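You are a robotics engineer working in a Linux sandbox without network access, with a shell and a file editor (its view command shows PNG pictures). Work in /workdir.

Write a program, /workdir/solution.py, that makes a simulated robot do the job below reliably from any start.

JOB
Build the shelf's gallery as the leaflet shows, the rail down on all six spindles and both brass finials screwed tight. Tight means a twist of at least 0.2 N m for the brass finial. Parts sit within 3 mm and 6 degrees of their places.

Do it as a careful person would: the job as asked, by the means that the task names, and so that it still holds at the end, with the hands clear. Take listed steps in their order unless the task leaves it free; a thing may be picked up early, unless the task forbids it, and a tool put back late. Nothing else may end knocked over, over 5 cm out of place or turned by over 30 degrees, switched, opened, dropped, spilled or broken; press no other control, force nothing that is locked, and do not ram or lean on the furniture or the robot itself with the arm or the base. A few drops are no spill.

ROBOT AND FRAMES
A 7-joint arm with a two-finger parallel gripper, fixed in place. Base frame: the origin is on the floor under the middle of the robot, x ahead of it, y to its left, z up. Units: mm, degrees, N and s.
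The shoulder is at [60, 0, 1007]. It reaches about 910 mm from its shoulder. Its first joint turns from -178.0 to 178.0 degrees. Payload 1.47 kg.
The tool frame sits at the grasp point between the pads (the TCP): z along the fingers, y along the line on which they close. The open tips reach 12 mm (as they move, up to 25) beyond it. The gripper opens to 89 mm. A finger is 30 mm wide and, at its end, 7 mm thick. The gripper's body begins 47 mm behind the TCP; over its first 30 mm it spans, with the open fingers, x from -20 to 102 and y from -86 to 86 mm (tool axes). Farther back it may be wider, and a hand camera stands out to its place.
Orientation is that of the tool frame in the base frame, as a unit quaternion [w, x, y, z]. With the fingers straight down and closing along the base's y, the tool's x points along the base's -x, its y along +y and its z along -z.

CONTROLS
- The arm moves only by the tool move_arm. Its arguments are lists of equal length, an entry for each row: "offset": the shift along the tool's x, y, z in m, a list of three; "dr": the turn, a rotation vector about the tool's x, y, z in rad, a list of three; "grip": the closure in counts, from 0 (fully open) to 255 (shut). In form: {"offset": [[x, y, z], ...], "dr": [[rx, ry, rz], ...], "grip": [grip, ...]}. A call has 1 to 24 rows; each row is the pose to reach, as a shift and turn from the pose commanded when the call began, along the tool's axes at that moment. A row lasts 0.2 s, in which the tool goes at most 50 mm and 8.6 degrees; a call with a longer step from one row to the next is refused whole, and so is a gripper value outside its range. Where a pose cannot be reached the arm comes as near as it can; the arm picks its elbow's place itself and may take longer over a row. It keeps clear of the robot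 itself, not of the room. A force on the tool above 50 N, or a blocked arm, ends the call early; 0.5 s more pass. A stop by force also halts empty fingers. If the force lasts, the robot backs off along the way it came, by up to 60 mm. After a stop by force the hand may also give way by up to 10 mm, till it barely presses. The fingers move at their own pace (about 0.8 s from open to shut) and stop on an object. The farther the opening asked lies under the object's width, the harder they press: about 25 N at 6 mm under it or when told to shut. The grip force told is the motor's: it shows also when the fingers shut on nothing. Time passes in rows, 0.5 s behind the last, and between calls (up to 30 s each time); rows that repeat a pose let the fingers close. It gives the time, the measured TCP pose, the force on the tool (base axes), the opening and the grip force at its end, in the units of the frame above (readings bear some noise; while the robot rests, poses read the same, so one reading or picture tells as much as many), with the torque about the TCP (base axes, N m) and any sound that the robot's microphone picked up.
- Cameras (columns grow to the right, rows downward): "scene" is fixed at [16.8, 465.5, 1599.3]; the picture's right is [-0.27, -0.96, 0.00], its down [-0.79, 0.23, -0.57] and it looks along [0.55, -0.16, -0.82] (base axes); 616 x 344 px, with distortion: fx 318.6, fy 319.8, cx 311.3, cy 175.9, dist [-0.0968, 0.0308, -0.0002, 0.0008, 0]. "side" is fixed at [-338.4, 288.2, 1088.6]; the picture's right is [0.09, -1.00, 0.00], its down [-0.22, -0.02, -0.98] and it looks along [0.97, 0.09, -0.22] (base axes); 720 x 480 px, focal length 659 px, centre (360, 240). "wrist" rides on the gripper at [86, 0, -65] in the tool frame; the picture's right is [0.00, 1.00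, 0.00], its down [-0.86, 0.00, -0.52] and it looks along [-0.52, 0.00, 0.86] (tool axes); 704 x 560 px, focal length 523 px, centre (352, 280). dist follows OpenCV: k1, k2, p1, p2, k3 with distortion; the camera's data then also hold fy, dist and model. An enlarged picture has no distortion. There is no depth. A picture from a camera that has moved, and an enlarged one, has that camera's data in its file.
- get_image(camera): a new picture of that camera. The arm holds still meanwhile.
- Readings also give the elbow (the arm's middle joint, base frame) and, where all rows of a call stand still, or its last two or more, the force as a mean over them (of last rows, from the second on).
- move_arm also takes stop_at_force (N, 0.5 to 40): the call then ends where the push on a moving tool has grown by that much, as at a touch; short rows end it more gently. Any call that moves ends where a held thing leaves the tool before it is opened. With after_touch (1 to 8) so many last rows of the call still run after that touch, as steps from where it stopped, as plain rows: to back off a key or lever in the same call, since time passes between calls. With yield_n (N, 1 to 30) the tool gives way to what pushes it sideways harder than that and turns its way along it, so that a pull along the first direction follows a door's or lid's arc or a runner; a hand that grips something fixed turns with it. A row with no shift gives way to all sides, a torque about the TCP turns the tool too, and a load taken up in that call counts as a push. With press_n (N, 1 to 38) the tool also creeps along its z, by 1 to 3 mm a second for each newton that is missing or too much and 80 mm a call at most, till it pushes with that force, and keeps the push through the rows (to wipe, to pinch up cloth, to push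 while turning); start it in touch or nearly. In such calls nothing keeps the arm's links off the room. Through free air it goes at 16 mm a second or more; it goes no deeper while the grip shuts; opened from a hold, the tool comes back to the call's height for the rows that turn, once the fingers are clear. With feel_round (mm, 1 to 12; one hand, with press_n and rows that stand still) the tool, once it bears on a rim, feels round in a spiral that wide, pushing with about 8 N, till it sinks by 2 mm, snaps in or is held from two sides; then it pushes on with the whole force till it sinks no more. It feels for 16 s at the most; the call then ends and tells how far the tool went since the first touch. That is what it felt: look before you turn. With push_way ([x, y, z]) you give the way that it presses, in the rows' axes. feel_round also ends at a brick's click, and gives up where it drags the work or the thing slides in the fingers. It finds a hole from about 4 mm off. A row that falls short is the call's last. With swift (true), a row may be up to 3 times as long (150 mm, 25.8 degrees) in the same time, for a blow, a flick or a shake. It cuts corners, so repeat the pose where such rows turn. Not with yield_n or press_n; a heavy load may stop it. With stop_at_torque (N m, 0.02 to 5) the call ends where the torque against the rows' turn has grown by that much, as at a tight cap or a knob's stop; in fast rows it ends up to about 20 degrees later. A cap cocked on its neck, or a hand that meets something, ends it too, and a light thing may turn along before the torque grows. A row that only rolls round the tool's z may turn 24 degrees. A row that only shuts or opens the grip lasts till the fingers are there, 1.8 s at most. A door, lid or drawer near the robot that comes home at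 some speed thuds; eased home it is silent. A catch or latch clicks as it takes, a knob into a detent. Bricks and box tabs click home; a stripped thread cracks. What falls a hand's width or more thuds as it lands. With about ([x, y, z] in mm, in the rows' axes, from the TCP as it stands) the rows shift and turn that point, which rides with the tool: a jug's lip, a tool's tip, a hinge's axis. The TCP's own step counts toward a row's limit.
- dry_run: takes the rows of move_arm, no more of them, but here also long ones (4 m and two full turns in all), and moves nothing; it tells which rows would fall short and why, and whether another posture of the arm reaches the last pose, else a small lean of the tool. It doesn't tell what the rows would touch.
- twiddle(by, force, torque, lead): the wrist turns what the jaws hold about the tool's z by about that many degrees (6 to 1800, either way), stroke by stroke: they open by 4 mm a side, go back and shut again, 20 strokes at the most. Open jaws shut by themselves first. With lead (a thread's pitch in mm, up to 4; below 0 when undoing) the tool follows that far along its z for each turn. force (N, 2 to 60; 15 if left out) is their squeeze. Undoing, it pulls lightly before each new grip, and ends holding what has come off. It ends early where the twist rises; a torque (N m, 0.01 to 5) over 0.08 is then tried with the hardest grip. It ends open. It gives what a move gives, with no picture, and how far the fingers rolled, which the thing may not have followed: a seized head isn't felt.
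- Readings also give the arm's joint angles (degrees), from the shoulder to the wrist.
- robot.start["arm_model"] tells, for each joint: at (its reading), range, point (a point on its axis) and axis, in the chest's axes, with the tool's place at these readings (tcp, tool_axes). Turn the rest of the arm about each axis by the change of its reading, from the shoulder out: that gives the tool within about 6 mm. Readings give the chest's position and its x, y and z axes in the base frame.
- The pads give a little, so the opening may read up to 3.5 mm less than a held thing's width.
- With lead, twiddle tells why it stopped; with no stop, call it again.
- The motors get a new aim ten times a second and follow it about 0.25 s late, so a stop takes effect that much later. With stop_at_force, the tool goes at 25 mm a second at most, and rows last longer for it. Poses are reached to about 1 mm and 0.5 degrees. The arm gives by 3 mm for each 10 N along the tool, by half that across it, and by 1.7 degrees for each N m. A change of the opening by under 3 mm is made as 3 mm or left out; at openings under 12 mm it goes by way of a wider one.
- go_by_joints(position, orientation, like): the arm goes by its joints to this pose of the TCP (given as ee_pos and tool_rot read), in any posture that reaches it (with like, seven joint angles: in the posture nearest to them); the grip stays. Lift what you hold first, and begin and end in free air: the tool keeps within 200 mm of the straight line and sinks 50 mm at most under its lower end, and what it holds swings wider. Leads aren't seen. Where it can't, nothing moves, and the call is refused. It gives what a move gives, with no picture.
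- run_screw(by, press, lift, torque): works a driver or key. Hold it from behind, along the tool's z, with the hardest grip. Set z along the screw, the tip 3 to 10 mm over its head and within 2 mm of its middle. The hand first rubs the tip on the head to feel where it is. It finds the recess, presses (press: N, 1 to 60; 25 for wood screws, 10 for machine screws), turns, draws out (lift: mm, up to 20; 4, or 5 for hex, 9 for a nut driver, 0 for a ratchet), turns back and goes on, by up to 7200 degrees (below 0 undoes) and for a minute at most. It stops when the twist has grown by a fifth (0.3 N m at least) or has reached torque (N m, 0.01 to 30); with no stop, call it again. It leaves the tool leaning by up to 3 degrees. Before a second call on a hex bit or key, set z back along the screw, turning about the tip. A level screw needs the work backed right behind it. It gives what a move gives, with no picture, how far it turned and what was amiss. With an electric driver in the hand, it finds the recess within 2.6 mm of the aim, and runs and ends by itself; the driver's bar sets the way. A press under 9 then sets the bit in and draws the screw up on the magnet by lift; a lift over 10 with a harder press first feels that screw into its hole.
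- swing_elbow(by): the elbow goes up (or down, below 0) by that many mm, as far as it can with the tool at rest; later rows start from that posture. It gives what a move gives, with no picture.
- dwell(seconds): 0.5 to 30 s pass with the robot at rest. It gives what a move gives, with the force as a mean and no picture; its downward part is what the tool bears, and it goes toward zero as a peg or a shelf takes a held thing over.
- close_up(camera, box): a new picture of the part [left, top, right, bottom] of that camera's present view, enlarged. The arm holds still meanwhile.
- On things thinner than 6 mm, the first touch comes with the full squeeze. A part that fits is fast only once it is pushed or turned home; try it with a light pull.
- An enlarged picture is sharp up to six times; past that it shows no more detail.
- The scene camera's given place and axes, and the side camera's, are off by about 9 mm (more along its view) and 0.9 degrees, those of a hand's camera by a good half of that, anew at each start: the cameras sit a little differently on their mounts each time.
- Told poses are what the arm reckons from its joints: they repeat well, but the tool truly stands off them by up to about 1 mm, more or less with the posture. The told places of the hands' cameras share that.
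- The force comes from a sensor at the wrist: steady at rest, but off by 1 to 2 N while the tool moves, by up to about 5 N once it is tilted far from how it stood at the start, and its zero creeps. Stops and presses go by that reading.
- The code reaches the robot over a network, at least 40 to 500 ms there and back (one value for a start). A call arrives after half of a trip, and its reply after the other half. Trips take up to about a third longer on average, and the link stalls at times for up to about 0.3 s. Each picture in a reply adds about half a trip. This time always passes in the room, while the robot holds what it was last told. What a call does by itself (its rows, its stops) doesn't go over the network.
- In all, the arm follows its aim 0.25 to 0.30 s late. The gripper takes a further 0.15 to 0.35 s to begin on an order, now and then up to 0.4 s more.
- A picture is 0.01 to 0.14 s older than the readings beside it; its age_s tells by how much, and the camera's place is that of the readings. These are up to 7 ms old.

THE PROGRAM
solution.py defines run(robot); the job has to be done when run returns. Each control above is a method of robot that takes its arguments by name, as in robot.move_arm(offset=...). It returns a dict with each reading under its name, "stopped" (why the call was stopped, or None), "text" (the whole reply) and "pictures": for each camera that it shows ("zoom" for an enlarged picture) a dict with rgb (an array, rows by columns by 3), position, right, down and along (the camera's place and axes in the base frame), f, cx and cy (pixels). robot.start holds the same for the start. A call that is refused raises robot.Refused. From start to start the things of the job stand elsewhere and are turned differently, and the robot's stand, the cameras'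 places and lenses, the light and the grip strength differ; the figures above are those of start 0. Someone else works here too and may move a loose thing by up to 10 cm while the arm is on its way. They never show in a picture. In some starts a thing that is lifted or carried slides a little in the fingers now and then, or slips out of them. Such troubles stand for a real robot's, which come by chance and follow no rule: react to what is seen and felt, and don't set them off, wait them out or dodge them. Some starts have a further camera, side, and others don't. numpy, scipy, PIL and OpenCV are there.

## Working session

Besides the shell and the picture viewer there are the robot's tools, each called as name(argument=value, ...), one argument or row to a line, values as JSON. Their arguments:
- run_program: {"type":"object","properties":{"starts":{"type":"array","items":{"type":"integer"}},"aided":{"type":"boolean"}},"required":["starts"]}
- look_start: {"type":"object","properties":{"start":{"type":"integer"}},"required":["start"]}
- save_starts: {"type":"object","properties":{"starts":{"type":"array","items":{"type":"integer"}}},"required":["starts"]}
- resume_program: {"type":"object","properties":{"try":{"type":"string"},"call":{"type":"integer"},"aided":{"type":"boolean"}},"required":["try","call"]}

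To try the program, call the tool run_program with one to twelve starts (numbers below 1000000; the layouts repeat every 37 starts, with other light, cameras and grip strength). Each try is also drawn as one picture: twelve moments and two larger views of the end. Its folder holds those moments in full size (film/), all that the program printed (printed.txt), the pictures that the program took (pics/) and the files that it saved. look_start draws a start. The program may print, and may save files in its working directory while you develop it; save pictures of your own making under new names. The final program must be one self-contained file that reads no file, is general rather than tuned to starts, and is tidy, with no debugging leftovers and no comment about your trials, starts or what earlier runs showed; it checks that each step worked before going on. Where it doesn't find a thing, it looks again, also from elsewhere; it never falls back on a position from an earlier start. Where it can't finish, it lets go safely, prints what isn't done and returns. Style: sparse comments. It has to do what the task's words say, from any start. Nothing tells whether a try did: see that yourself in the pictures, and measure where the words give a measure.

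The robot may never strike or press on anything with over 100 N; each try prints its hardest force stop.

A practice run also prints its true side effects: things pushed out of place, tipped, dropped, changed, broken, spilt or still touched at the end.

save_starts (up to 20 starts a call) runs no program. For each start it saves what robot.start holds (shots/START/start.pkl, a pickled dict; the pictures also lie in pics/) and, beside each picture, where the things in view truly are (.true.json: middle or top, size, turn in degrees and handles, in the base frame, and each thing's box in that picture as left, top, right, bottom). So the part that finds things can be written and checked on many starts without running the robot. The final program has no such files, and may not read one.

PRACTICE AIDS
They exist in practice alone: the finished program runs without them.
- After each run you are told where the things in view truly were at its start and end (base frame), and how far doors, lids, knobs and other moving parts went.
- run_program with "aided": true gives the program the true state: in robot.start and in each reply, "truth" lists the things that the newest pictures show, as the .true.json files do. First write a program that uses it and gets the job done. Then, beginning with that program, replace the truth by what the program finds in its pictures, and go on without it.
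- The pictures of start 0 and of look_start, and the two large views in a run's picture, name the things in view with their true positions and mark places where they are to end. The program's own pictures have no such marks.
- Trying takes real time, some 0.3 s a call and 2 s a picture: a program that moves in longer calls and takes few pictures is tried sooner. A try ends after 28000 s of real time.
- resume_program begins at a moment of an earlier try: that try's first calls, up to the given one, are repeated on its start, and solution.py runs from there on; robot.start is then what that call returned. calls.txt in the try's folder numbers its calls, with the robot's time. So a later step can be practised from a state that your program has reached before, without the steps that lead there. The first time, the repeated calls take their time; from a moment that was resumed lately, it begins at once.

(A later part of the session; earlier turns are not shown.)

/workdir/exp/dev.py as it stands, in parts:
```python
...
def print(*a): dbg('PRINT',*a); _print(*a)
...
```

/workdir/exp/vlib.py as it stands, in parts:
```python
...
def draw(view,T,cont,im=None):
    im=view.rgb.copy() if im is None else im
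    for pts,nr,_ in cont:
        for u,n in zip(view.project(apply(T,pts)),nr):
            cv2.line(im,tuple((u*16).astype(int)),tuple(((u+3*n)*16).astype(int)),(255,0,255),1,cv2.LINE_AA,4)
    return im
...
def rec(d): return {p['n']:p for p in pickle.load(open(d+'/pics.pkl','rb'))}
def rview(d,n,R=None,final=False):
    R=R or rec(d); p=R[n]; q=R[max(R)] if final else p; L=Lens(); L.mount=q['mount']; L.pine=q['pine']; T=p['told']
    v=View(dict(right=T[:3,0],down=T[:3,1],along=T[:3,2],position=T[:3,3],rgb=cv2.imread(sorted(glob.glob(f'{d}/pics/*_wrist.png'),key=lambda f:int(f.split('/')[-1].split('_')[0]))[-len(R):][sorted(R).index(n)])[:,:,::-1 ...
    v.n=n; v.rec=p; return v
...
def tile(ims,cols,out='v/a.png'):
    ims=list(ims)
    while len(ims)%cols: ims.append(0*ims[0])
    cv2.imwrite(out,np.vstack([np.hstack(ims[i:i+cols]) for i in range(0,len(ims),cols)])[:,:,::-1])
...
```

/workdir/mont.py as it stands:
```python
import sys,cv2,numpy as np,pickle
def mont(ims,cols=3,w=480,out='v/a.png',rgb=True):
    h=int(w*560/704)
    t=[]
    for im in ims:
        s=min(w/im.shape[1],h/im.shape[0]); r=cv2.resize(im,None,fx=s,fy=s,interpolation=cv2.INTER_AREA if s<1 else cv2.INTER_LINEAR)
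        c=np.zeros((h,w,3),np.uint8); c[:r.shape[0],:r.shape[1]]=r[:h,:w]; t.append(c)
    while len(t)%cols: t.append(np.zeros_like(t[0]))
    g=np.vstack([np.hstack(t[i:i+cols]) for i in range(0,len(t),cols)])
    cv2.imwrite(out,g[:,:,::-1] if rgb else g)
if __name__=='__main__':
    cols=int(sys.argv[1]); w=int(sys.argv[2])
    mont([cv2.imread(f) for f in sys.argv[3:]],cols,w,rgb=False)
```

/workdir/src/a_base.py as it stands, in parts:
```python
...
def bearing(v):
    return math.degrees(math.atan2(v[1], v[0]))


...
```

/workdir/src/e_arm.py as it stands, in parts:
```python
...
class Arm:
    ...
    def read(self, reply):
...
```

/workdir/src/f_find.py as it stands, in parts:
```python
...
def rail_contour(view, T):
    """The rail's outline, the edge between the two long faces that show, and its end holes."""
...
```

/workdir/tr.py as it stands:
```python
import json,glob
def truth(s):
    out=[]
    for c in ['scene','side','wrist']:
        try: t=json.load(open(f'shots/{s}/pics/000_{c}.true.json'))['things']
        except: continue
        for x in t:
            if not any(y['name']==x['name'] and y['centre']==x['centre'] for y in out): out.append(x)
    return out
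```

```bash
cd /workdir && cat src/h_plan.py; cat exp/vlib.py
```

```text
HOVER = 55
# Where a part's middle lies on the pads (across them, and back from the tips), and the cost of that.
PADS = [(0, 9, 0), (0, 6, 8), (6, 7, 6), (-6, 7, 6), (9, 5, 16), (-9, 5, 16), (11, 3.5, 30), (-11, 3.5, 30)]
PITCHES = [0] + [sign * deg for deg in (12, 22, 30, 36, 42, 48, 54, 60, 66, 76, 90, 105, 120, 143, 165) for sign in (1, -1)]
SLIGHT_PITCHES = [deg for deg in PITCHES if abs(deg) < 70]
HEADINGS = [turn(UP, deg) for deg in range(0, 360, 15)]


def cheapest(options, rest, slack=8):
    """The best of (cost, option) pairs, where rest(option) gives the rest of the cost and a result."""
    best, least = None, math.inf
    for cost, option in sorted(options, key=lambda o: o[0]):
        if cost + slack >= least:
            break
        more, result = rest(option)
        if cost + more < least:
            best, least = result, cost + more
    return least, best


def way_up(tool):
    """The steepest direction in the plane of the pads."""
    return unit(UP - (UP @ tool[:3, 1]) * tool[:3, 1])


def holding(kind, pitch, x=0, depth=9):
    """The pose in the tool of a turned part whose head leans toward the camera by pitch."""
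    axis = turn([0, 1, 0], -pitch) @ -UP
    return pose(frame(axis, np.array([0.0, 1, 0])), [x, 0, tip_reach(2 * kind.radius) - depth])


def openings(width):
    return [min(width + spare, Arm.FULL) for spare in (14, 9, 6)]


def resting(kind, tilt, spot):
    return pose(turn([0, 1, 0], tilt), spot + kind.resting_height(abs(tilt)) * UP)


class Grasp:
    """The tool's pose on a thing, the opening to come with, the thing's pose in the tool and its width there."""

    def __init__(self, tool, opening, hold, width):
        self.tool, self.opening, self.hold, self.width = tool, opening, hold, width


class Planner:
    """Chooses how to take things and set them down so that the hand stays clear and within reach."""

    def __init__(self, scene):
        self.scene, self.arm, self.space = scene, scene.arm, scene.space
        self.failed = []

    def mistrust(self, tool):
        """The cost of grasps like those that have failed."""
        return sum(35 * (norm(T[:3, 3] - tool[:3, 3]) < 35 and abs(T[:3, 1] @ tool[:3, 1]) > 0.9) for T in self.failed)

    def passage(self, tool, openings, skip=(), rise=HOVER):
        """The cost of coming down to a pose, and the best of the openings for it."""
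        poses = [shifted(tool, d * way_up(tool)) for d in np.linspace(0, rise, int(rise / 14) + 1)]
        clear, best = 0.8, None
        for opening in openings:
            least = math.inf
            for T in poses:
                least = min(least, self.space.hand_clearance(T, opening, skip))
                if least < clear:
                    break
            else:
                clear, best = least + 0.3, opening
            if least < -6 or clear > 4:
                break
        q = best and self.arm.posture(tool)[0]
        if q is None or self.space.arm_clearance(self.arm.model.frames(q)[0]) < 0:
            return math.inf, None
        return 10 * max(0, 3 - clear) + max(0, 7 - clear) + self.arm.reachable([poses[-1], tool]), best

    def lean_cost(self, tool):
        """A first guess at how awkward a pose is; endless if it is plainly impossible."""
        lean = angle(tool[:3, 2], -UP)
        wrist = norm(apply(tool, [0, 0, -247]) - self.arm.model.shoulder)
        if lean > 80 or wrist > 700:
            return math.inf
        swing = angle(flat(tool[:3, 0]), flat(tool[:3, 3] - self.arm.model.shoulder))
        return 0.3 * lean + 0.05 * swing + 0.3 * max(0, wrist - 630) + 0.6 * abs(90 - angle(tool[:3, 1], UP))

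    def setting(self, hold, targets, width, skip=(), rise=HOVER, free=True):
        """The cost and the best pose for a held thing; targets are (cost, pose), and may be free to turn about the vertical."""
        options = []
        for cost, target in targets:
            if self.arm.lowest(target @ inv(hold), width + 7) > self.space.table:
                outward = unit(flat(target[:3, 3] - self.arm.model.shoulder))
                for R in HEADINGS if free else HEADINGS[:1]:
                    T = turned(target, R, target[:3, 3])
                    # A lying part is easiest to stand up with its head toward the robot.
                    awry = 30 * free * (T[:3, 2] @ outward + norm(T[:2, 2]))
                    options.append((cost + awry + self.lean_cost(T @ inv(hold)), T))
        return cheapest([o for o in options if o[0] < math.inf],
                        lambda T: (self.passage(T @ inv(hold), [width + 7], skip, rise)[0], T))

    def grasp(self, part, targets, pitches, rise=HOVER, skews=(0,), pads=PADS):
        """The cost and the best grasp of a turned part for bringing it to one of the targets."""
        kind, standing = part.kind, abs(part.axis[2]) > 0.94
        holds = [(cost + 0.35 * min(abs(pitch), 66), holding(kind, pitch, x, depth)) for pitch in pitches for x, depth, cost in pads]
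        leans = range(0, 180, 15) if standing else (0, 8, -8, 16, -16, 24, -24)
        options = []
        for axis in [part.axis] if standing or not kind.reversible else [part.axis, -part.axis]:
            level = frame(axis, across(axis) if standing else np.cross(UP, axis))
            for roll, skew in [(deg + half, skew) for skew in skews for deg in ((0,) if skew else leans) for half in (0, 180)]:
                T = pose(level @ turn(UP, roll), part.centre)
                askew = turned(T, turn(UP, skew), part.centre)
                for i, (cost, hold) in enumerate(holds):
                    tool = askew @ inv(hold)
                    if tool[2, 2] < -0.3:
                        options.append((cost + 40 * bool(skew) + self.lean_cost(tool) + self.mistrust(tool), (tool, T, (i, skew))))
        settings = {}

        def rest(option):
            tool, T, key = option
            width = np.ptp(kind.whole[0]) + 1 if key[1] else 2 * kind.radius
            if settings.get(key) == math.inf or self.arm.lowest(tool, 2 * kind.radius) < self.space.table + 0.8:
                return math.inf, None
            cost, opening = self.passage(tool, openings(width))
            if cost < math.inf and key not in settings:
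                settings[key] = self.setting(inv(tool) @ T, targets, width, [part], rise)[0]
            return cost + settings.get(key, 0), Grasp(tool, opening, inv(tool) @ T, width)

        return cheapest([o for o in options if o[0] < math.inf], rest, 20)

    def rail_grasp(self, targets, least_depth):
        """The cost and the best grasp of the rail, from above, for bringing it to one of the targets."""
        rail, options = self.scene.rail, []
        for roll in range(0, 360, 90):
            _, y, z = (RAIL @ turn([1, 0, 0], roll).T).max(0)
            for x, depth, half in box((0, 25, -25, 55, -55), [d for d in (14, 11, 8, 6, 4.5) if d >= least_depth], (0, 180)):
                hold = pose(turn([0, 1, 0], 180) @ turn(UP, half) @ turn([1, 0, 0], roll), [x, 0, tip_reach(2 * y) - depth + z])
                tool = rail @ inv(hold)
                if tool[2, 2] < -0.55:
                    options.append((300 / depth + 0.5 * abs(x) + self.lean_cost(tool) + self.mistrust(tool), (hold, 2 * y)))

        def rest(option):
            hold, width = option
            cost, opening = self.passage(rail @ inv(hold), openings(width))
            if cost < math.inf:
                cost += self.setting(hold, targets, width, ['rail'], free=False)[0]
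            return cost, Grasp(rail @ inv(hold), opening, hold, width)

        return cheapest([o for o in options if o[0] < math.inf], rest)

    def either_end(self, targets, rail):
        """The rail's targets both ways round, with the cost of turning it that far."""
        return [(cost + 0.2 * angle(T[:3, 0], rail[:3, 0]), T) for cost, target in targets for T in (target, slid(target, [0, 0, 0, 180]))]

    def beds(self, rail):
        """Where to set down a rail that lies badly; the further it then falls toward right side up, the lower the cost.

        Leaning by 42 degrees it falls flat. From upside down it is first tipped onto its side,
        lying across the shelf's edge so that the lower finger has room.
        """
        scene = self.scene
        levels = [(0, shifted(T, BARS[0][:, 2].max() * UP)) for corners, T in scene.boards if corners is RAIL_BOARD]
        levels.append((25, slid(scene.shelf, [0, 55, 0, 0])))
        options = [(cost + more, T, roll) for cost, T in levels
                   for more, roll in ((0, 0), (60, 42), (60, -42), (90, 50), (90, -50), (500, 90), (500, -90), (600, 180))]
        for x, y, deg in box((0, 80, -80), (SHELF[:, 1].min() + 22, SHELF[:, 1].max() - 22), (90, 70, 110, 50, 130)):
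            options += [(150 + 15 * (roll - 120), slid(scene.shelf, [x, y, 0, deg]), sign * roll) for roll in (120, 123) for sign in (1, -1)]
        targets = []
        for cost, level, roll in options:
            if abs(roll) < angle(rail[:3, 2], UP) + 20:
                R = turn([1, 0, 0], roll)
                T = pose(R, -(RAIL @ R.T)[:, 2].min() * UP)
                room = apply(T, box_edges(RAIL, 8)) * [1.02, 2.2, 1] + 3 * UP
                if self.space.load_clearance(apply(level, room), ['rail']) > 2:
                    targets.append((cost, level @ T))
        return self.either_end(targets, rail)

    def spots(self, near, skip=(), count=5):
        """Free places on the table and the shelf where a small part may be set down, each with a cost."""
        scene, shoulder = self.scene, flat(self.arm.model.shoulder)
        middle = bearing(scene.shelf[:3, 3] - shoulder)
        places = [shoulder + r * heading(middle + d) + self.space.table * UP for r in range(420, 661, 30) for d in range(-54, 55, 3)]
        places = [P for P in places if within(scene.top, P) > 50] + list(apply(scene.shelf, box(range(-160, 161, 40), [60], [0])))
        rated = []
        for P in places:
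            solids = self.space.near(P, 130, skip)
            low = min([s.distance(P[None] + 5 * UP)[0] for s in solids if s.points[:, 2].max() > P[2] + 2], default=130)
            high = min([s.distance(P[None] + 40 * UP)[0] for s in solids if s.points[:, 2].max() > P[2] + 30], default=130)
            if low > 28:
                reach = 0.1 * abs(norm(flat(P) - shoulder) - 520) + 0.03 * norm(P - near)
                rated.append((0.3 * max(0, 110 - high) + 0.4 * max(0, 55 - low) + reach, P))
        chosen = []
        for cost, P in sorted(rated, key=lambda r: r[0]):
            if len(chosen) < count and all(norm(P - Q) > 70 for _, Q in chosen):
                chosen.append((cost, P))
        return chosen
import glob,pickle,sys,time
for f in sorted(glob.glob('/workdir/src/[a-y]_*.py')): exec(compile(open(f).read(),f,'exec'))
sys.path.insert(0,'/workdir')
from mont import mont
np.set_printoptions(suppress=True,precision=2,linewidth=170)
def draw(view,T,cont,im=None):
    im=view.rgb.copy() if im is None else im
    for pts,nr,_ in cont:
        for u,n in zip(view.project(apply(T,pts)),nr):
            cv2.line(im,tuple((u*16).astype(int)),tuple(((u+3*n)*16).astype(int)),(255,0,255),1,cv2.LINE_AA,4)
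    return im
def mkview(p,lens):
    T=p['told']
    v=View(dict(right=T[:3,0],down=T[:3,1],along=T[:3,2],position=T[:3,3],rgb=cv2.imdecode(p['jpg'],1),f=p['f'],cx=p['centre'][0]+.5,cy=p['centre'][1]+.5),lens,p['opening'])
    v.tag=p['tag']; return v
def load(d,tag=None,lens=None): return [mkview(p,lens or Lens()) for p in pickle.load(open(d+'/pics.pkl','rb')) if tag is None or p['tag'].startswith(tag)]
def ba_lens(s):
    M,S=pickle.load(open('/workdir/exp/ba.pkl','rb'))[s]; L=Lens(); L.mount=M
    P=apply(S,box(range(-160,161,20),(20,50,80),[0]))
    L.pine=np.median(np.vstack([lookup(v.logs,v.project(P[v.sees(P)])) for v in load(SETS[s],'holes',L)]),0); return L,S
from tr import truth
SETS={s:f'/workdir/runs/010_start{s}' for s in (1,4,16,20,26,35,7,23,36,19)}; SETS.update({s:f'/workdir/runs/009_start{s}' for s in (12,29)})
def true_row(s):
    b=[x for x in truth(s) if 'pine' in x['name']][0]
    S=pose(turn(UP,b['yaw']),b['centre'][:2]+[762]); return S@pose(np.eye(3),[0,-35,0])
def rec(d): return {p['n']:p for p in pickle.load(open(d+'/pics.pkl','rb'))}
def rview(d,n,R=None,final=False):
    R=R or rec(d); p=R[n]; q=R[max(R)] if final else p; L=Lens(); L.mount=q['mount']; L.pine=q['pine']; T=p['told']
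    v=View(dict(right=T[:3,0],down=T[:3,1],along=T[:3,2],position=T[:3,3],rgb=cv2.imread(sorted(glob.glob(f'{d}/pics/*_wrist.png'),key=lambda f:int(f.split('/')[-1].split('_')[0]))[-len(R):][sorted(R).index(n)])[:,:,::-1].copy(),f=p['f'],cx=p['centre'][0]+.5,cy=p['centre'][1]+.5),L,p['opening'])
    v.n=n; v.rec=p; return v
KINDS={k.name:k for k in (WHITE,GREEN,POST,FINIAL)}
class FakeRobot:
    def __init__(s,n): s.start=pickle.load(open(f'/workdir/shots/{n}/start.pkl','rb'))
def rscene(d,n):
    p=rec(d)[n]; arm=Arm(FakeRobot(0),Space(p['table'])); sc=Scene(arm); arm.lens.mount=p['mount']; arm.lens.pine=p['pine']; arm.q=p['q']; arm.aim=arm.pose=p['told']@inv(CAMERA); arm.opening=p['opening']
    sc.shelf,sc.seated,sc.rail,sc.railed,sc.capped,sc.leaflet,sc.top=(p[k] for k in 'shelf seated rail railed capped leaflet top'.split())
    sc.parts=[Part(KINDS[k],T) for k,T in p['parts']]; sc.boards=[(RAIL_BOARD if r else SPINDLE_BOARD,T) for r,T in p['boards']]; sc.furnish(); return sc
def crop(v,P,r=45,im=None,out=360):
    im=v.rgb if im is None else im; c=v.project(P); k=out/(2*r*v.scale(P))
    return cv2.warpAffine(im,np.array([[k,0,out/2-k*c[0]],[0,k,out/2-k*c[1]]]),(out,out),flags=cv2.INTER_CUBIC)
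def tile(ims,cols,out='v/a.png'):
    ims=list(ims)
    while len(ims)%cols: ims.append(0*ims[0])
    cv2.imwrite(out,np.vstack([np.hstack(ims[i:i+cols]) for i in range(0,len(ims),cols)])[:,:,::-1])
def grey3(a): return (np.dstack([a]*3)*255).astype(np.uint8)
```

```bash
cd /workdir && W=190 ./lg 025_start30 | awk '/> mount_rail/{f=1} f' | head -75
```

```text
> mount_rail
< measure_hold False rail hold [ 0.05 -0.07 17.83] pitch 0.0 
< track_shelf True share 1.00 d [0.   0.05 0.  ] r [ 0.    0.   -0.09] [254] 
#255 1  p [394.6 408.7 879. ] F [ 0.1  0.3 -0.1] w 22.0 
#256 8 {'sf': 4} p [394.7 408.9 865.6] F [ 0.1  0.1 -0.4] w 22.0 stopped in row 8: TOUCH
#257 5 {'sf': 15} p [394.5 408.5 882.2] F [ 0.2  0.4 -0.4] w 22.0 
< measure_hold False rail hold [ 0.06 -0.08 17.86] pitch -0.0 
< track_shelf True share 1.00 d [-0.   -0.01 -0.  ] r [ 0.  0. -0.] [259] 
#260 1  p [396.7 407.6 878.7] F [-0.1  0.3 -0.3] w 22.0 
#261 8 {'sf': 4} p [396.9 407.9 866.7] F [ 0.  -0.1  0.5] w 22.0 stopped in row 8: TOUCH
#262 5 {'sf': 15} p [396.4 407.3 881.6] F [ 0.   0.2 -0.6] w 22.0 
< measure_hold False rail hold [ 0.09 -0.06 17.59] pitch 0.2 
< track_shelf True share 1.00 d [-0.87 -0.02 -0.04] r [ 0.    0.   -0.02] [264] 
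#265 1  p [391.9 411.3 878.2] F [-0.2  0.1 -0.6] w 22.0 
#266 8 {'sf': 4} p [392.5 410.9 866.5] F [ 0.  -0.3  0.3] w 22.0 stopped in row 8: TOUCH
#267 5 {'sf': 15} p [392.  410.9 882.1] F [ 0.   0.2 -0.5] w 22.0 
< measure_hold False rail hold [ 0.11 -0.07 17.5 ] pitch 0.3 
< track_shelf True share 1.00 d [-0.    0.02  0.  ] r [0.   0.   0.02] [269] 
#270 1  p [394.1 409.8 878.5] F [-0.3  0.3 -0.3] w 22.0 
#271 8 {'sf': 4} p [394.3 409.6 862.7] F [-0.2 -0.7  2. ] w 22.0 
#272 6 {'sf': 15} p [394.8 409.2 881.7] F [-0.2  0.5 -0.5] w 22.0 
< measure_hold False rail hold [ 0.17 -0.12 17.76] pitch -0.5 
< track_shelf True share 1.00 d [0.   0.23 0.  ] r [ 0.    0.   -0.03] [274] 
#275 1  p [398.6 406.7 879.1] F [-0.4  0.2 -0.5] w 22.0 
#276 8 {'sf': 4} p [397.6 407.1 866.7] F [-0.2 -0.1  1.1] w 22.0 stopped in row 8: TOUCH
#277 5 {'sf': 15} p [398.5 407.  881.8] F [-0.1  0.2 -0.6] w 22.0 
< measure_hold False rail hold [ 0.13 -0.11 17.74] pitch -0.5 
< track_shelf True share 1.00 d [ 0.   -0.02 -0.  ] r [0.   0.   0.02] [279] 
#280 1  p [390.9 413.2 878.9] F [-0.2  0.3 -0.6] w 22.0 
#281 8 {'sf': 4} p [390.8 412.7 866.6] F [-0.2 -0.1  0.3] w 22.0 stopped in row 8: TOUCH
#282 5 {'sf': 15} p [390.6 412.3 881.6] F [ 0.1  0.2 -0.4] w 22.0 
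< measure_hold False rail hold [ 0.09 -0.13 17.73] pitch -0.6 
< track_shelf True share 1.00 d [-0.   -0.26 -0.  ] r [ 0.    0.   -0.02] [284] 
#285 1  p [399.6 405.5 879. ] F [-0.1  0.4 -0.3] w 22.0 
#286 8 {'sf': 4} p [399.4 405.7 866.5] F [-0.3  0.1  0.5] w 22.0 stopped in row 8: TOUCH
#287 5 {'sf': 15} p [400.1 405.3 882. ] F [ 0.1  0.3 -0.8] w 22.0 
< measure_hold False rail hold [ 0.04 -0.12 17.68] pitch -0.6 
< track_shelf True share 1.00 d [-0.    0.15  0.  ] r [0. 0. 0.] [289] 
#290 1  p [388.5 413.9 878.9] F [ 0.2  0.1 -0.4] w 22.0 
#291 8 {'sf': 4} p [388.7 414.3 866.5] F [-0.3  0.1  0.8] w 22.0 stopped in row 8: TOUCH
#292 5 {'sf': 15} p [388.4 413.9 881.8] F [ 0.   0.7 -0.4] w 22.0 
! mount_rail the rail does not go down
! handle_rail the rail does not go down
PRINT looking again: the rail does not go down
> put_away
#295 1  p [276.7 310.2 807.9] F [ 0.2  0.4 -0.2] w 22.0 
#296 14 {'sf': 2.5} p [276.6 310.8 781.6] F [-0.4 -0.2  1.6] w 22.0 stopped in row 10: TOUCH
< land 1.21  8s
#297 2  p [276.6 310.9 781.6] F [0.  0.4 0.2] w 29.2 
#298 13 {'sf': 8} p [276.3 310.9 836.2] F [0.1 0.2 0.2] w 29.2 
> survey
< track_shelf True share 0.74 d [0.53 0.19 0.61] r [0.   0.   0.19] [301, 303, 305] 
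< audit None seated [0, 1, 2, 3, 4, 5, 6, 7] railed False capped set() 
< fit_rail (T[277.  310.7 760.9] z[0.01 0.01 1.  ] 0.86)  
< take_stock None table 740.5 rail T[277.  310.7 760.9] z[0.01 0.01 1.  ] boards 3 leaflet True parts finial@[660.3   6.1 753.5]/74 finial@[ 60.7 674.9 752.3]/142 22s
> handle_rail
< track_shelf True share 0.71 d [ 0.22 -0.02 -0.15] r [ 0.    0.   -0.03] [319, 321, 323] 
< audit None seated [0, 1, 2, 3, 4, 5, 6, 7] railed False capped set() 
< fit_rail (T[277.  311.3 763.7] z[-0.01 -0.01  1.  ] 0.86)  5s
< inspect_rail None T[277.  311.3 763.7] z[-0.01 -0.01  1.  ] 17s
< rail_grasp (32.62 G(psi0 lean1 x0 z18 open36.0 w22))  
#334 2  p [347.  183.8 912.7] F [0.  0.3 0.7] w 36.4 
hover fit share 1.00 d [ 0.   -0.02  0.09] r [ 0.01  0.01 -0.08] [337]
#338 1  p [275.9 310.5 836. ] F [0.1 0.3 0.6] w 36.4 
#339 16 {'sf': 4.0} p [276.6 310.9 781.8] F [0.  0.5 0.5] w 36.4 
#340 2  p [276.5 310.8 781.8] F [-0.2 -0.1  0.8] w 22.0 
#341 8  p [276.8 310.8 836.8] F [-0.1  0.4 -0.2] w 22.0 
> mount_rail
< measure_hold False rail hold [-0.11 -0.07 17.95] pitch 0.0 
< track_shelf True share 1.00 d [-0.   -0.14 -0.  ] r [ 0.    0.   -0.17] [344] 
#345 1  p [394.7 409.  879.4] F [0.1 0.4 0. ] w 22.0 
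#346 8 {'sf': 4} p [395.1 409.2 862.6] F [ 0.2 -0.3  1.6] w 22.0 
#347 6 {'sf': 15} p [394.4 408.7 881.7] F [ 0.3 -0.1 -0.6] w 22.0 
< measure_hold False rail hold [-0.11 -0.12 17.87] pitch -0.9 
< track_shelf True share 1.00 d [-0.   -0.03 -0.  ] r [ 0.  0. -0.] [349] 
```

```bash
cd /workdir && cat src/f_find.py | sed -n 1,335p
```

```text
class Part:
    def __init__(self, kind, T):
        self.kind, self.pose = kind, T

    @property
    def centre(self):
        return self.pose[:3, 3]

    @property
    def axis(self):
        return self.pose[:3, 2]


def hole_contour(view, T, centres, radius):
    points, normals = [np.zeros((0, 3))], [np.zeros((0, 2))]
    for centre in centres:
        rim = ring(radius, 0, 16) + centre
        if view.sees(apply(T, rim), 6).all():
            points.append(rim)
            normals.append(unit(view.project(apply(T, rim + ring(0.1, 0, 16))) - view.project(apply(T, rim))))
    return np.vstack(points), np.vstack(normals), 'dark'


def visible(view, T, contour, space=None, skip=()):
    """The contour without what the fingers or other things hide."""
    out = []
    for points, normals, tint in contour:
        world = apply(T, points)
        keep = view.sees(world, 4)
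        if space and keep.any():
            keep[keep] = ~space.hidden(view.eye, world[keep], skip)
        out.append((points[keep], normals[keep], tint))
    return out


def fit_block(views, T0, corners, tint, reaches, spreads=(6, 6, 1.5, 3), space=None, skip=()):
    """Fits a box that lies flat."""
    return fit(lambda x: slid(T0, x), spreads, views,
               lambda view, T: visible(view, T, [(*outline(view, T, [corners], 5), tint)], space, skip), reaches)


def fit_part(views, part, reaches, spreads=(5, 5, 5, 12, 12), space=None, skip=()):
    T, share = fit(lambda x: nudged(part.pose, x), spreads, views,
                   lambda view, T: visible(view, T, part.kind.contour(view, T), space, [part, *skip]), reaches)
    return Part(part.kind, T), share


def fit_held(view, kind, hold):
    """A part's pose in the fingers and the share of its edges that show; it may have slid or swung from hold."""
    def fitted(start, spreads):
        T, share = fit(lambda x: view.tool @ nudged(start, x), spreads, [view], kind.creases, (0.9, 0.6, 0.4))
        return inv(view.tool) @ T, share

    slopes = [cv2.Sobel(cv2.GaussianBlur(view.logs.mean(2), (0, 0), 0.9), cv2.CV_32F, *d) for d in ((1, 0), (0, 1))]
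    slides = box(np.arange(-8, 8.1, 0.7), [0], np.arange(-16, 16.1, 0.7))
    rated = []
    for deg in np.arange(-40, 41, 2.5):
        start = nudged(hold, [0, 0, 0, 0, deg])
        points, (nu, nv) = [a.T for a in kind.creases(view, view.tool @ start)[0][:2]]
        uv = view.project(apply(view.tool @ start, points.T + slides[:, None]))
        du, dv = (sample(g, uv) for g in slopes)
        edge = np.clip(np.abs(du * nu + dv * nv) - 1.5 * np.abs(du * nv - dv * nu), 0, 0.15)
        score = np.mean(edge * view.inside(uv), 1)
        rated.append((score.max(), nudged(start, slides[score.argmax()])))
    options = [fitted(start, (2, 0.5, 2, 0.7, 4)) for _, start in sorted(rated, key=lambda r: -r[0])[:8]]
    still, share = fitted(hold, (0.4, 0.5, 0.4, 0.5, 0.7))
    moved = max(options, key=lambda o: o[1])
    fit_held.q=(share,moved[1],inv(hold)@still,inv(hold)@moved[0])
    return moved if moved[1] > share + 0.06 else (still, share)


def find_row(views, level, seated, railed):
    """Roughly where the shelf's row is, from its holes and rods and from what already stands on it."""
    plan = Plan(views, level)
    if railed:
        return plan.match(rail_pattern(plan, level + 66), level, range(0, 180, 1))

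    def widened(image_of, z):
        def image(view):
            scale = view.scale(view.on_level(view.centre, level))
            return cv2.dilate(image_of(view, scale), np.ones((int(12 * scale) | 1,) * 2, np.uint8))
        return plan.layer(image, level + z)

    holes = widened(lambda view, scale: ramp(view.spots(scale), 0.4, 0.7), 0)
    layers = {tint: widened(lambda view, _: view.colour(tint), 40) for tint in ('brass', 'green', 'white')}
    terms = []
    for k, (x, _, _) in enumerate(SLOTS):
        layer = layers[ROW[k].tint] if k in seated else layers['brass'] if ROW[k] is POST else holes
        terms.append((layer, 1 / 8, (x - 3, x + 3, -3, 3)))
        terms += [(layer, -1 / 16, (x + d - 3, x + d + 3, -3, 3)) for d in (-26, 26)]
    terms.append((layers['white'], -0.5 * (not seated), (-150, 150, -8, 8)))
    return plan.match(terms, level, np.arange(0, 360 if seated else 180, 1.5))


def hole_centres(view, row):
    """The slots whose holes show in a picture, with the holes' middles."""
    scale = view.scale(row[:3, 3])
    spots = view.spots(scale) * view.free
    _, _, stats, centres = cv2.connectedComponentsWithStats((spots > 0.4).astype(np.uint8))
    area, longest = stats[:, 4] / scale ** 2, stats[:, 2:4].max(1) / scale
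    centres = centres[(area > 12) & (area < 70) & (longest < 12)]
    out = []
    for slot in SLOTS[1:-1]:
        P = apply(row, slot)
        off = np.linalg.norm(view.on_level(centres, P[2]) - P, axis=1)
        if len(off) and off.min() < 20:
            middle = centres[off.argmin()]
            rim = view.project(P + ring(HOLE_RADIUS, 0, 24)) - view.project(P)
            normals = unit(np.roll(rim, -1, 0) - np.roll(rim, 1, 0))[:, ::-1] * [-1, 1]
            for _ in range(2):
                offset, _ = find_edges(view, middle + rim, normals, 'dark', 2)
                middle = middle + np.linalg.lstsq(normals, offset, rcond=None)[0]
            if view.sees(view.on_level(middle + 1.5 * rim, P[2]), 2).all():
                out.append((slot, middle))
    return out


def calibrate(views, row):
    """The camera's mount and the row's pose, from the holes seen from several sides, and the fit's error in pixels."""
    sightings = [(view, slot, uv) for view in views for slot, uv in hole_centres(view, row)]
    if len(sightings) < 14:
        return np.eye(4), row, math.inf

    def misses(x):
        mount, T = nudged(np.eye(4), x[:6]), slid(row, x[6:])
        seen = [(view, apply(inv(view.told @ mount) @ T, slot), uv) for view, slot, uv in sightings]
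        return np.concatenate([c[:2] / c[2] * view.f + view.centre - uv for view, c, uv in seen] + [x[:3] / 30])

    result = least_squares(misses, np.zeros(10), loss='soft_l1', f_scale=0.5)
    return nudged(np.eye(4), result.x[:6]), slid(row, result.x[6:]), np.percentile(np.abs(result.fun), 85)


def rail_pattern(plan, level):
    white = plan.layer(lambda view: view.colour('white'), level)
    return [(white, 1, (-197, 197, -6, 6))] + [(white, -0.5, (-200, 200, y, y + 10)) for y in (-28, 18)] \
        + [(white, -0.05, (x, x + 15, -6, 6)) for x in (-218, 203)]


def rail_contour(view, T):
    """The rail's outline, the edge between the two long faces that show, and its end holes."""
    eye, half = apply(inv(T), view.eye), RAIL.max(0)
    corner = np.sign(eye) * half
    contour = [(*outline(view, T, [RAIL], 3), 'white')]
    if np.all(np.abs(eye[1:]) - half[1:] > 0.12 * norm(eye[1:])):
        points = box(np.arange(-195, 196, 4), [corner[1]], [corner[2]])
        along = view.project(apply(T, points + [1, 0, 0])) - view.project(apply(T, points))
        seen = view.inside(view.project(apply(T, points)), 4)
        contour.append((points[seen], unit(along[seen])[:, ::-1] * [1, -1], None))
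    ends = [P for P in SLOTS[::7] + [0, 0, corner[2]] if angle(eye - P, corner * UP) < 60]
    return contour + [hole_contour(view, T, ends, HOLE_RADIUS + 0.3)]


def rail_sections(views, T):
    """Poses near T, rolled and shifted across, in which the rail's long edges lie on edges in the pictures."""
    span = np.arange(-24, 24.1, 0.5)
    grid = apply(T, box(np.arange(-190, 191, 10), span, span)).reshape(39, len(span) ** 2, 3)
    sections = []
    for view in views:
        uv = view.project(grid)[view.sees(grid[:, len(span) ** 2 // 2], 20)]
        if len(uv) > 4:
            slope = np.hypot(*np.gradient(view.logs.mean(2)))
            edges = np.sqrt(sample(slope, uv)).sum(0).reshape(len(span), -1)
            sections.append((edges - cv2.blur(edges, (11, 11)), apply(inv(T), view.eye)))
    shifts = box([0], span[26:-26], span[26:-26])
    rated = []
    for roll in range(0, 180, 5):
        corners = RAIL[:4] @ turn([1, 0, 0], roll).T
        score = np.zeros(len(shifts))
        for edges, eye in sections:
            for corner in sorted(corners, key=lambda c: -c[1:] @ eye[1:])[:3]:
                score += sample(edges, ((shifts + corner)[None, :, :0:-1] + 24) * 2)[0]
        rated.append((score.max(), nudged(T, [*shifts[score.argmax()], roll])))
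    return [T] + [start for _, start in sorted(rated, key=lambda r: -r[0])[:10]]


def fit_rail(views, T0, space=None):
    """The rail's pose near T0, whatever its roll, and the share of its edges that show."""
    def fitted(start, reaches, edges):
        return fit(lambda x: nudged(start, x), (8, 8, 8, 25, 3, 3), views,
                   lambda view, T: visible(view, T, rail_contour(view, T)[:edges], space, ['rail']), reaches)

    def best_near(*poses):
        return max((fitted(start, (2, 1.2, 0.8, 0.7), 3) for T in poses for start in rail_sections(views, T)), key=lambda r: r[1])

    best = best_near(T0, fitted(T0, (7, 4, 2), 1)[0])
    if best[1] < 0.8:
        best = best_near(best[0], *(nudged(T0, [0, 0, 0, 0, deg]) for deg in (-2, -1, 1, 2)))
    return best


def fit_held_rail(view, hold):
    """The rail's pose in the fingers and the share of its edges that show; its ends are out of sight."""
    def fitted(start):
        T, share = fit(lambda x: view.tool @ nudged(start, x), (0.01, 0.5, 3, 0.3, 3, 0.5), [view], rail_contour, (3, 1.5, 0.8, 0.5))
        return inv(view.tool) @ T, share
    starts = [turned(shifted(hold, z * UP), turn([0, 1, 0], deg), hold[:3, 3]) for z in (0, 5) for deg in (0, 6, -6, 14, -14)]
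    return max(map(fitted, starts), key=lambda r: r[1] - 0.002 * sum(gap(r[0], hold)))


def find_table(plan, table):
    """The outline of as much of the table's top as the pictures show."""
    brown = cv2.blur(plan.layer(lambda view: view.colour('brown'), table), (7, 7)) > 0.45
    brown = cv2.morphologyEx(brown.astype(np.uint8), cv2.MORPH_OPEN, np.ones((7, 7), np.uint8))
    _, labels, stats, _ = cv2.connectedComponentsWithStats(brown)
    large = (stats[:, 4] * plan.CELL ** 2 > 20000)[labels] & (brown > 0)
    return cv2.boxPoints(cv2.minAreaRect(plan.grid[large][:, :2].astype(np.float32)))


def within(outline, P):
    """How far a point lies inside an outline."""
    return cv2.pointPolygonTest(outline, (float(P[0]), float(P[1])), True)


def find_leaflet(plan, table, shelf):
    def paper(view):
        size = int(14 * view.scale(view.on_level(view.centre, table))) | 1
        return cv2.morphologyEx(view.colour('white'), cv2.MORPH_CLOSE, np.ones((size, size), np.uint8))
    white = plan.layer(paper, table)
    terms = [(white, 0.6, (-205, 205, 3, 25)), (white, 0.4, (-205, 205, 25, 100)), (white, -1, (-210, 210, -25, -3)),
             (white, -0.1, (-240, -213, -10, 25)), (white, -0.1, (213, 240, -10, 25))]
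    T, score = plan.match(terms, table, bearing(shelf[:3, 3]) - 90 + np.arange(-70, 71, 1.5))
    return T if score > 0.6 else None


def find_boards(plan, table, taken, rail):
    """The boards that show, as corners and pose; taken is where none can lie, rail where one may be hidden."""
    level = table + BOARD_HEIGHT
    grey = plan.layer(lambda view: view.colour('grey') + 0.8 * view.colour('white'), level)
    boards = []
    for corners in (SPINDLE_BOARD, SPINDLE_BOARD, RAIL_BOARD):
        x, y, _ = corners.max(0)
        inner = np.where(rail, 0.6, grey * (1 - taken)).astype(np.float32)
        outer = np.where(rail | taken, 0.3, grey).astype(np.float32)
        T, score = plan.match([(inner, 1, (-x, x, -y, y))] + surround(outer, -1, x, y, 12), level, range(0, 180, 2))
        T, share = fit_block(plan.views, T, corners, 'grey', (5, 2.5, 1.5), (6, 6, 1, 3))
        if score > 0.1 and share > 0.25:
            boards.append((corners, T))
            taken = taken | plan.cover(T, corners)
    return boards


def templates(view, kind, R, P, scale, size):
    """A part's silhouette and the band round it, drawn at scale pixels per millimetre."""
    shrink = scale / view.scale(P)
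    shapes = [(view.project(apply(pose(R, P), p)) - view.project(P)) * shrink + size for p in kind.rough]
    inside = paint((2 * size + 1,) * 2, shapes)
    band = cv2.dilate(inside, np.ones((7, 7), np.uint8)) - cv2.dilate(inside, np.ones((3, 3), np.uint8))
    return inside.astype(np.float32), band.astype(np.float32)


def guesses(tint):
    """The ways in which a part of that colour may rest: kind, turn and height of its middle above the support."""
    for kind in (WHITE, GREEN, POST, FINIAL):
        if kind.tint == tint:
            yield kind, np.eye(3), -kind.foot + (10 if kind in (WHITE, GREEN) else 0)
            for tilt in kind.tilts:
                for deg in range(0, 180, 15) if kind.reversible else range(0, 360, 30):
                    yield kind, turn(UP, deg) @ turn([0, 1, 0], tilt), kind.resting_height(tilt)


def best_guesses(layers, tint, around, reach, table):
    """The parts of that colour near a point that explain most of the pictures, and how well they do."""
    scale, size = 0.7, 32
    half = size + int((reach + 30) * scale)
    span = np.arange(-reach, reach + 1, 1.5)
    grid = box(span, span, (0, BOARD_HEIGHT, SHELF_HEIGHT)).reshape(len(span), -1, 3) + [around[0], around[1], table]
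    patches = []
    for view, (evidence, own, unknown) in layers.items():
        if view.inside(view.project(around), -20 * view.scale(around)):
            shrink = scale / view.scale(around)
            M = np.column_stack([np.eye(2) * shrink, half - view.project(around) * shrink])
            evidence, own, unknown = (cv2.warpAffine(a, M, (2 * half + 1,) * 2) for a in (evidence, own, unknown))
            patches.append((view, M, (evidence * unknown, own * unknown, unknown)))
    found = []
    for kind, R, height in guesses(tint) if patches else ():
        score = seen = whole = 0
        for view, M, (evidence, own, known) in patches:
            inside, band = templates(view, kind, R, np.array([around[0], around[1], table + 5 + height]), scale, size)
            uv = view.project(grid + height * UP) @ M[:, :2].T + M[:, 2] - size
            gain, spill, area = (cv2.matchTemplate(a, b, cv2.TM_CCORR) for a, b in ((evidence, inside), (own, band), (known, inside)))
            score = score + sample(gain - 0.8 * spill * area / band.sum(), uv)
            seen, whole = seen + sample(area, uv), max(whole, inside.sum())
        if kind.pegged and R[2, 2] == 1:
            score = score * (grid[..., 2] == table + BOARD_HEIGHT)
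        i = np.unravel_index(np.argmax(score), grid.shape[:2])
        found.append((score[i], Part(kind, pose(R, grid[i] + height * UP)), score[i] / max(seen[i], whole)))
    found.sort(key=lambda f: -f[0])
    return [(part, quality) for score, part, quality in found[:8] if score > 0.7 * found[0][0] and quality > 0.15]


def identify(views, layers, tint, around, table, space):
    """The part of that colour near a point, or None."""
    options = best_guesses(layers, tint, around, 40, table)
    options = options and best_guesses(layers, tint, options[0][0].centre, 10, table)
    fits = [(*fit_part(views, part, (4, 2, 1.2), space=space), quality) for part, quality in options]
    fits = [(share + 0.3 * quality, part) for part, share, quality in fits
            if share > (0.38 if tint == 'brass' else 0.5) + 1.2 * max(0, 0.35 - quality)]
    return max(fits, key=lambda f: f[0])[1] if fits else None


def find_parts(views, known, table, top, space=None):
    """The loose turned parts in the pictures; known lists the pose and pieces of what isn't one."""
    unknown = {view: view.free.astype(np.float32) for view in views}

    def explain(T, pieces, margin):
        for view in views:
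            unknown[view] *= 1 - cv2.dilate(silhouette(view, T, pieces), np.ones((int(2 * margin * view.scale(T[:3, 3])) | 1,) * 2, np.uint8))

    for T, pieces in known:
        explain(T, pieces, 3)
    parts = []
    for tint in ('green', 'brass', 'white'):
        seeds, layers = [], {}
        for view in views:
            own = view.colour(tint)
            other = np.max([view.colour(t) for t in ('green', 'brass', 'white') if t != tint], 0)
            layers[view] = (2 * own - 1 + other * (1 - own), own, unknown[view])
            scale = view.scale(view.on_level(view.centre, table + 35))
            own = cv2.resize(own * unknown[view], None, fx=0.5 / scale, fy=0.5 / scale, interpolation=cv2.INTER_AREA)
            blob = cv2.GaussianBlur(own, (0, 0), 2.2) - cv2.GaussianBlur(own, (0, 0), 8)
            for v, u in np.argwhere((blob > 0.25) & (blob == cv2.dilate(blob, np.ones((7, 7), np.uint8)))):
                seeds.append((blob[v, u], view, (np.array([u, v]) + 0.5) * 2 * scale - 0.5))
        failed = []
        for _, view, uv in sorted(seeds, key=lambda seed: -seed[0]):
            around = view.on_level(uv, table + (15 if tint == 'brass' else 35))
            while lookup(unknown[view], uv) and within(top, around) > -25 and not any(norm(around - P) < 15 for P in failed):
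                part = identify(views, layers, tint, around, table, space)
                if part and within(top, part.centre) > -5 and all(norm(part.centre - p.centre) > 10 for p in parts):
                    parts.append(part)
                    explain(part.pose, part.kind.rough, 2)
                else:
                    failed.append(around)
    return parts
```

```bash
cd /workdir && cat > /tmp/a.py <<'E'
exec(open('exp/vlib.py').read())
d='runs/025_start30'; R=rec(d)
v=rview(d,254,R); p=R[254]
print(p['hold'], p['mount'], p['shelf'])
T=v.tool@p['hold']
im=draw(v,T,rail_contour(v,T))
for t in p['truth']:
    if 'rail' in t['name'] or 'shelf' in t['name'] or 'pine' in t['name']: print(t)
print('est rail',T[:3,3],bearing(T[:3,0]), 'shelf',bearing(p['shelf'][:3,0]))
v2=rview(d,323,R)
print(sorted(R))
tile([im,v2.rgb],2)
E
python3 /tmp/a.py; W=150 ./lg 025_start30 | awk '/> mount_rail/{f++} f>=2' | grep -v "track_shelf\|sf': 15\|#[0-9]* 1  p" | cut -c1-130 | head -120 | grep -n "measure\|TOUCH\|mount\|} p" | head -70 | awk '{$1="";print}' | tail -45
```

```text
[[ 1.    0.    0.    0.04]
 [ 0.   -1.   -0.    0.23]
 [ 0.    0.   -1.   17.78]
 [ 0.    0.    0.    1.  ]] [[ 1.   -0.01  0.    5.01]
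 [ 0.01  1.   -0.    6.77]
 [-0.    0.    1.   -8.36]
 [ 0.    0.    0.    1.  ]] [[  0.79   0.61   0.   394.62]
 [ -0.61   0.79   0.   408.88]
 [  0.     0.     1.   762.28]
 [  0.     0.     0.     1.  ]]
{'name': 'pine shelf board', 'centre': [415.0, 435.0, 791.0], 'size': [420.0, 120.0, 102.0], 'yaw': -37.0, 'tilt': 0, 'foot_top_z': [740.0, 842.0]}
{'name': 'gallery rail', 'centre': [395.0, 408.0, 864.0], 'size': [400.0, 22.0, 13.0], 'yaw': -38.0, 'tilt': 1, 'foot_top_z': [856.0, 871.0]}
{'name': 'rail board', 'centre': [276.0, 309.0, 748.0], 'size': [300.0, 70.0, 17.0], 'yaw': -41.0, 'tilt': 0, 'foot_top_z': [740.0, 757.0]}
{'name': 'shelf leaflet', 'centre': [566.0, 660.0, 873.0], 'size': [420.0, 193.0, 265.0], 'yaw': -35.0, 'tilt': 0, 'foot_top_z': [740.0, 1005.0]}
est rail [394.4  409.87 863.82] 142.3728418063652 shelf -37.56386377721195
[3, 5, 7, 9, 11, 13, 15, 17, 19, 21, 23, 25, 27, 29, 31, 33, 35, 37, 39, 41, 43, 49, 57, 63, 65, 67, 71, 80, 86, 88, 90, 94, 103, 110, 112, 114, 118, 127, 134, 136, 138, 142, 151, 157, 159, 161, 165, 174, 181, 183, 186, 191, 198, 205, 208, 210, 213, 220, 227, 229, 231, 233, 235, 237, 239, 241, 243, 247, 254, 259, 264, 269, 274, 279, 284, 289, 301, 303, 305, 307, 309, 311, 313, 315, 317, 319, 321, 323, 325, 327, 329, 331, 333, 337, 344, 349, 354, 359, 364, 369, 374, 379, 392, 394, 396, 398, 400, 402, 404, 406, 408, 410, 412, 414, 416, 418, 420, 422, 424, 428, 435, 440, 445, 450, 455, 460, 465, 470, 483, 485, 487, 489, 491, 493, 495, 497, 499, 501, 503, 505, 507, 509, 511, 513, 515, 519, 526, 531, 536, 541, 546, 551, 556, 561, 574, 576, 578, 580, 582, 584, 586, 588, 590, 592, 594, 596, 598, 600, 602, 604, 606, 610, 617, 624, 626, 628, 630, 633, 637, 640, 648, 660, 663, 667, 675, 682, 686, 691, 698, 708, 710, 713, 716, 720, 728, 734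, 738, 743, 751, 757, 761, 766, 773, 783, 785]
 mount_rail
 measure_hold False rail hold [-0.07 -0.08 17.99] pitch 0.3
 8 {'sf': 4} p [394.9 408.8 866.3] F [-0.3 -0.3 0.3] w 22.0 stopped in row 8: TOUCH
 measure_hold False rail hold [-0.07 -0.08 18. ] pitch 0.2
 8 {'sf': 4} p [396.4 408.6 866.8] F [-0.3 0.1 0.8] w 22.0 stopped in row 8: TOUCH
 measure_hold False rail hold [-0.07 -0.08 17.99] pitch 0.3
 8 {'sf': 4} p [392.9 411.5 867. ] F [0.2 0.3 0.8] w 22.0 stopped in row 8: TOUCH
 measure_hold False rail hold [-0.07 -0.09 17.99] pitch 0.3
 8 {'sf': 4} p [394.4 410.4 867. ] F [-0.2 0.2 0.7] w 22.0 stopped in row 8: TOUCH
 measure_hold False rail hold [-0.04 -0.09 17.94] pitch 0.5
 8 {'sf': 4} p [397.8 407.7 867. ] F [-0.3 0. 1.3] w 22.0 stopped in row 8: TOUCH
 measure_hold False rail hold [-0.04 -0.11 17.88] pitch 0.6
 8 {'sf': 4} p [390.8 413.2 866.8] F [-0.6 0.2 0.9] w 22.0 stopped in row 8: TOUCH
 measure_hold False rail hold [ 0.03 -0.14 18.04] pitch 0.5
 8 {'sf': 4} p [399.3 406. 866.7] F [-0.3 0. 1.3] w 22.0 stopped in row 8: TOUCH
 measure_hold False rail hold [ 0.08 -0.14 18.06] pitch 0.4
 8 {'sf': 4} p [388.8 414.6 866.8] F [-0.2 0.1 1.1] w 22.0 stopped in row 8: TOUCH
 mount_rail the rail does not go down
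 14 {'sf': 2.5} p [275.7 311.6 781.8] F [-0.3 0.3 1.1] w 22.0 stopped in row 11: TOUCH
 13 {'sf': 8} p [275.7 311.6 836.8] F [ 0. 0.4 -0.2] w 29.2
 16 {'sf': 4.0} p [276.1 312.5 781.7] F [0.1 0.6 0.4] w 36.4
 mount_rail
 measure_hold False rail hold [-0.19 -0.09 17.76] pitch -0.0
 8 {'sf': 4} p [394.8 409.7 862.7] F [0.3 0.3 1.4] w 22.0
 measure_hold False rail hold [-0.18 -0.13 17.79] pitch -1.0
 8 {'sf': 4} p [396.5 408.7 866.6] F [0.1 0.5 0.8] w 22.0 stopped in row 8: TOUCH
 measure_hold False rail hold [-0.28 -0.14 17.79] pitch -1.2
 8 {'sf': 4} p [392.8 411.4 866.6] F [0.2 0.5 0.9] w 22.0 stopped in row 8: TOUCH
 measure_hold False rail hold [-0.29 -0.11 18.13] pitch -1.6
 8 {'sf': 4} p [394.1 410.3 862.6] F [0.3 0.2 1.2] w 22.0
 measure_hold False rail hold [-0.57 -0.14 17.67] pitch -2.7
 8 {'sf': 4} p [397.1 407.7 866.5] F [0.1 0.8 0.9] w 22.0 stopped in row 8: TOUCH
 measure_hold False rail hold [-0.57 -0.14 17.64] pitch -2.7
 8 {'sf': 4} p [390.1 413.1 866.3] F [0. 0.5 0.6] w 22.0 stopped in row 8: TOUCH
 measure_hold False rail hold [-0.59 -0.14 17.6 ] pitch -2.6
 8 {'sf': 4} p [399.5 406. 866.4] F [-0.3 0.6 0.9] w 22.0 stopped in row 8: TOUCH
 measure_hold False rail hold [-0.81 -0.12 17.46] pitch -2.4
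 8 {'sf': 4} p [387.8 415.1 866.2] F [-0.1 0.7 0.6] w 22.0 stopped in row 8: TOUCH
 mount_rail the rail does not go down
 14 {'sf': 2.5} p [274.3 311.8 781.3] F [-0.2 0.8 -0.3] w 22.0 stopped in row 10: TOUCH
 13 {'sf': 8} p [274.5 311.7 836.2] F [0.1 1. 0.3] w 29.2
 16 {'sf': 4.0} p [274.8 311.7 782. ] F [0. 1. 0.3] w 36.4
 mount_rail
 measure_hold False rail hold [-0.43 -0.06 18.01] pitch -0.0
 8 {'sf': 4} p [394. 409.5 861.3] F [-0.4 0.8 -0.3] w 22.0
```

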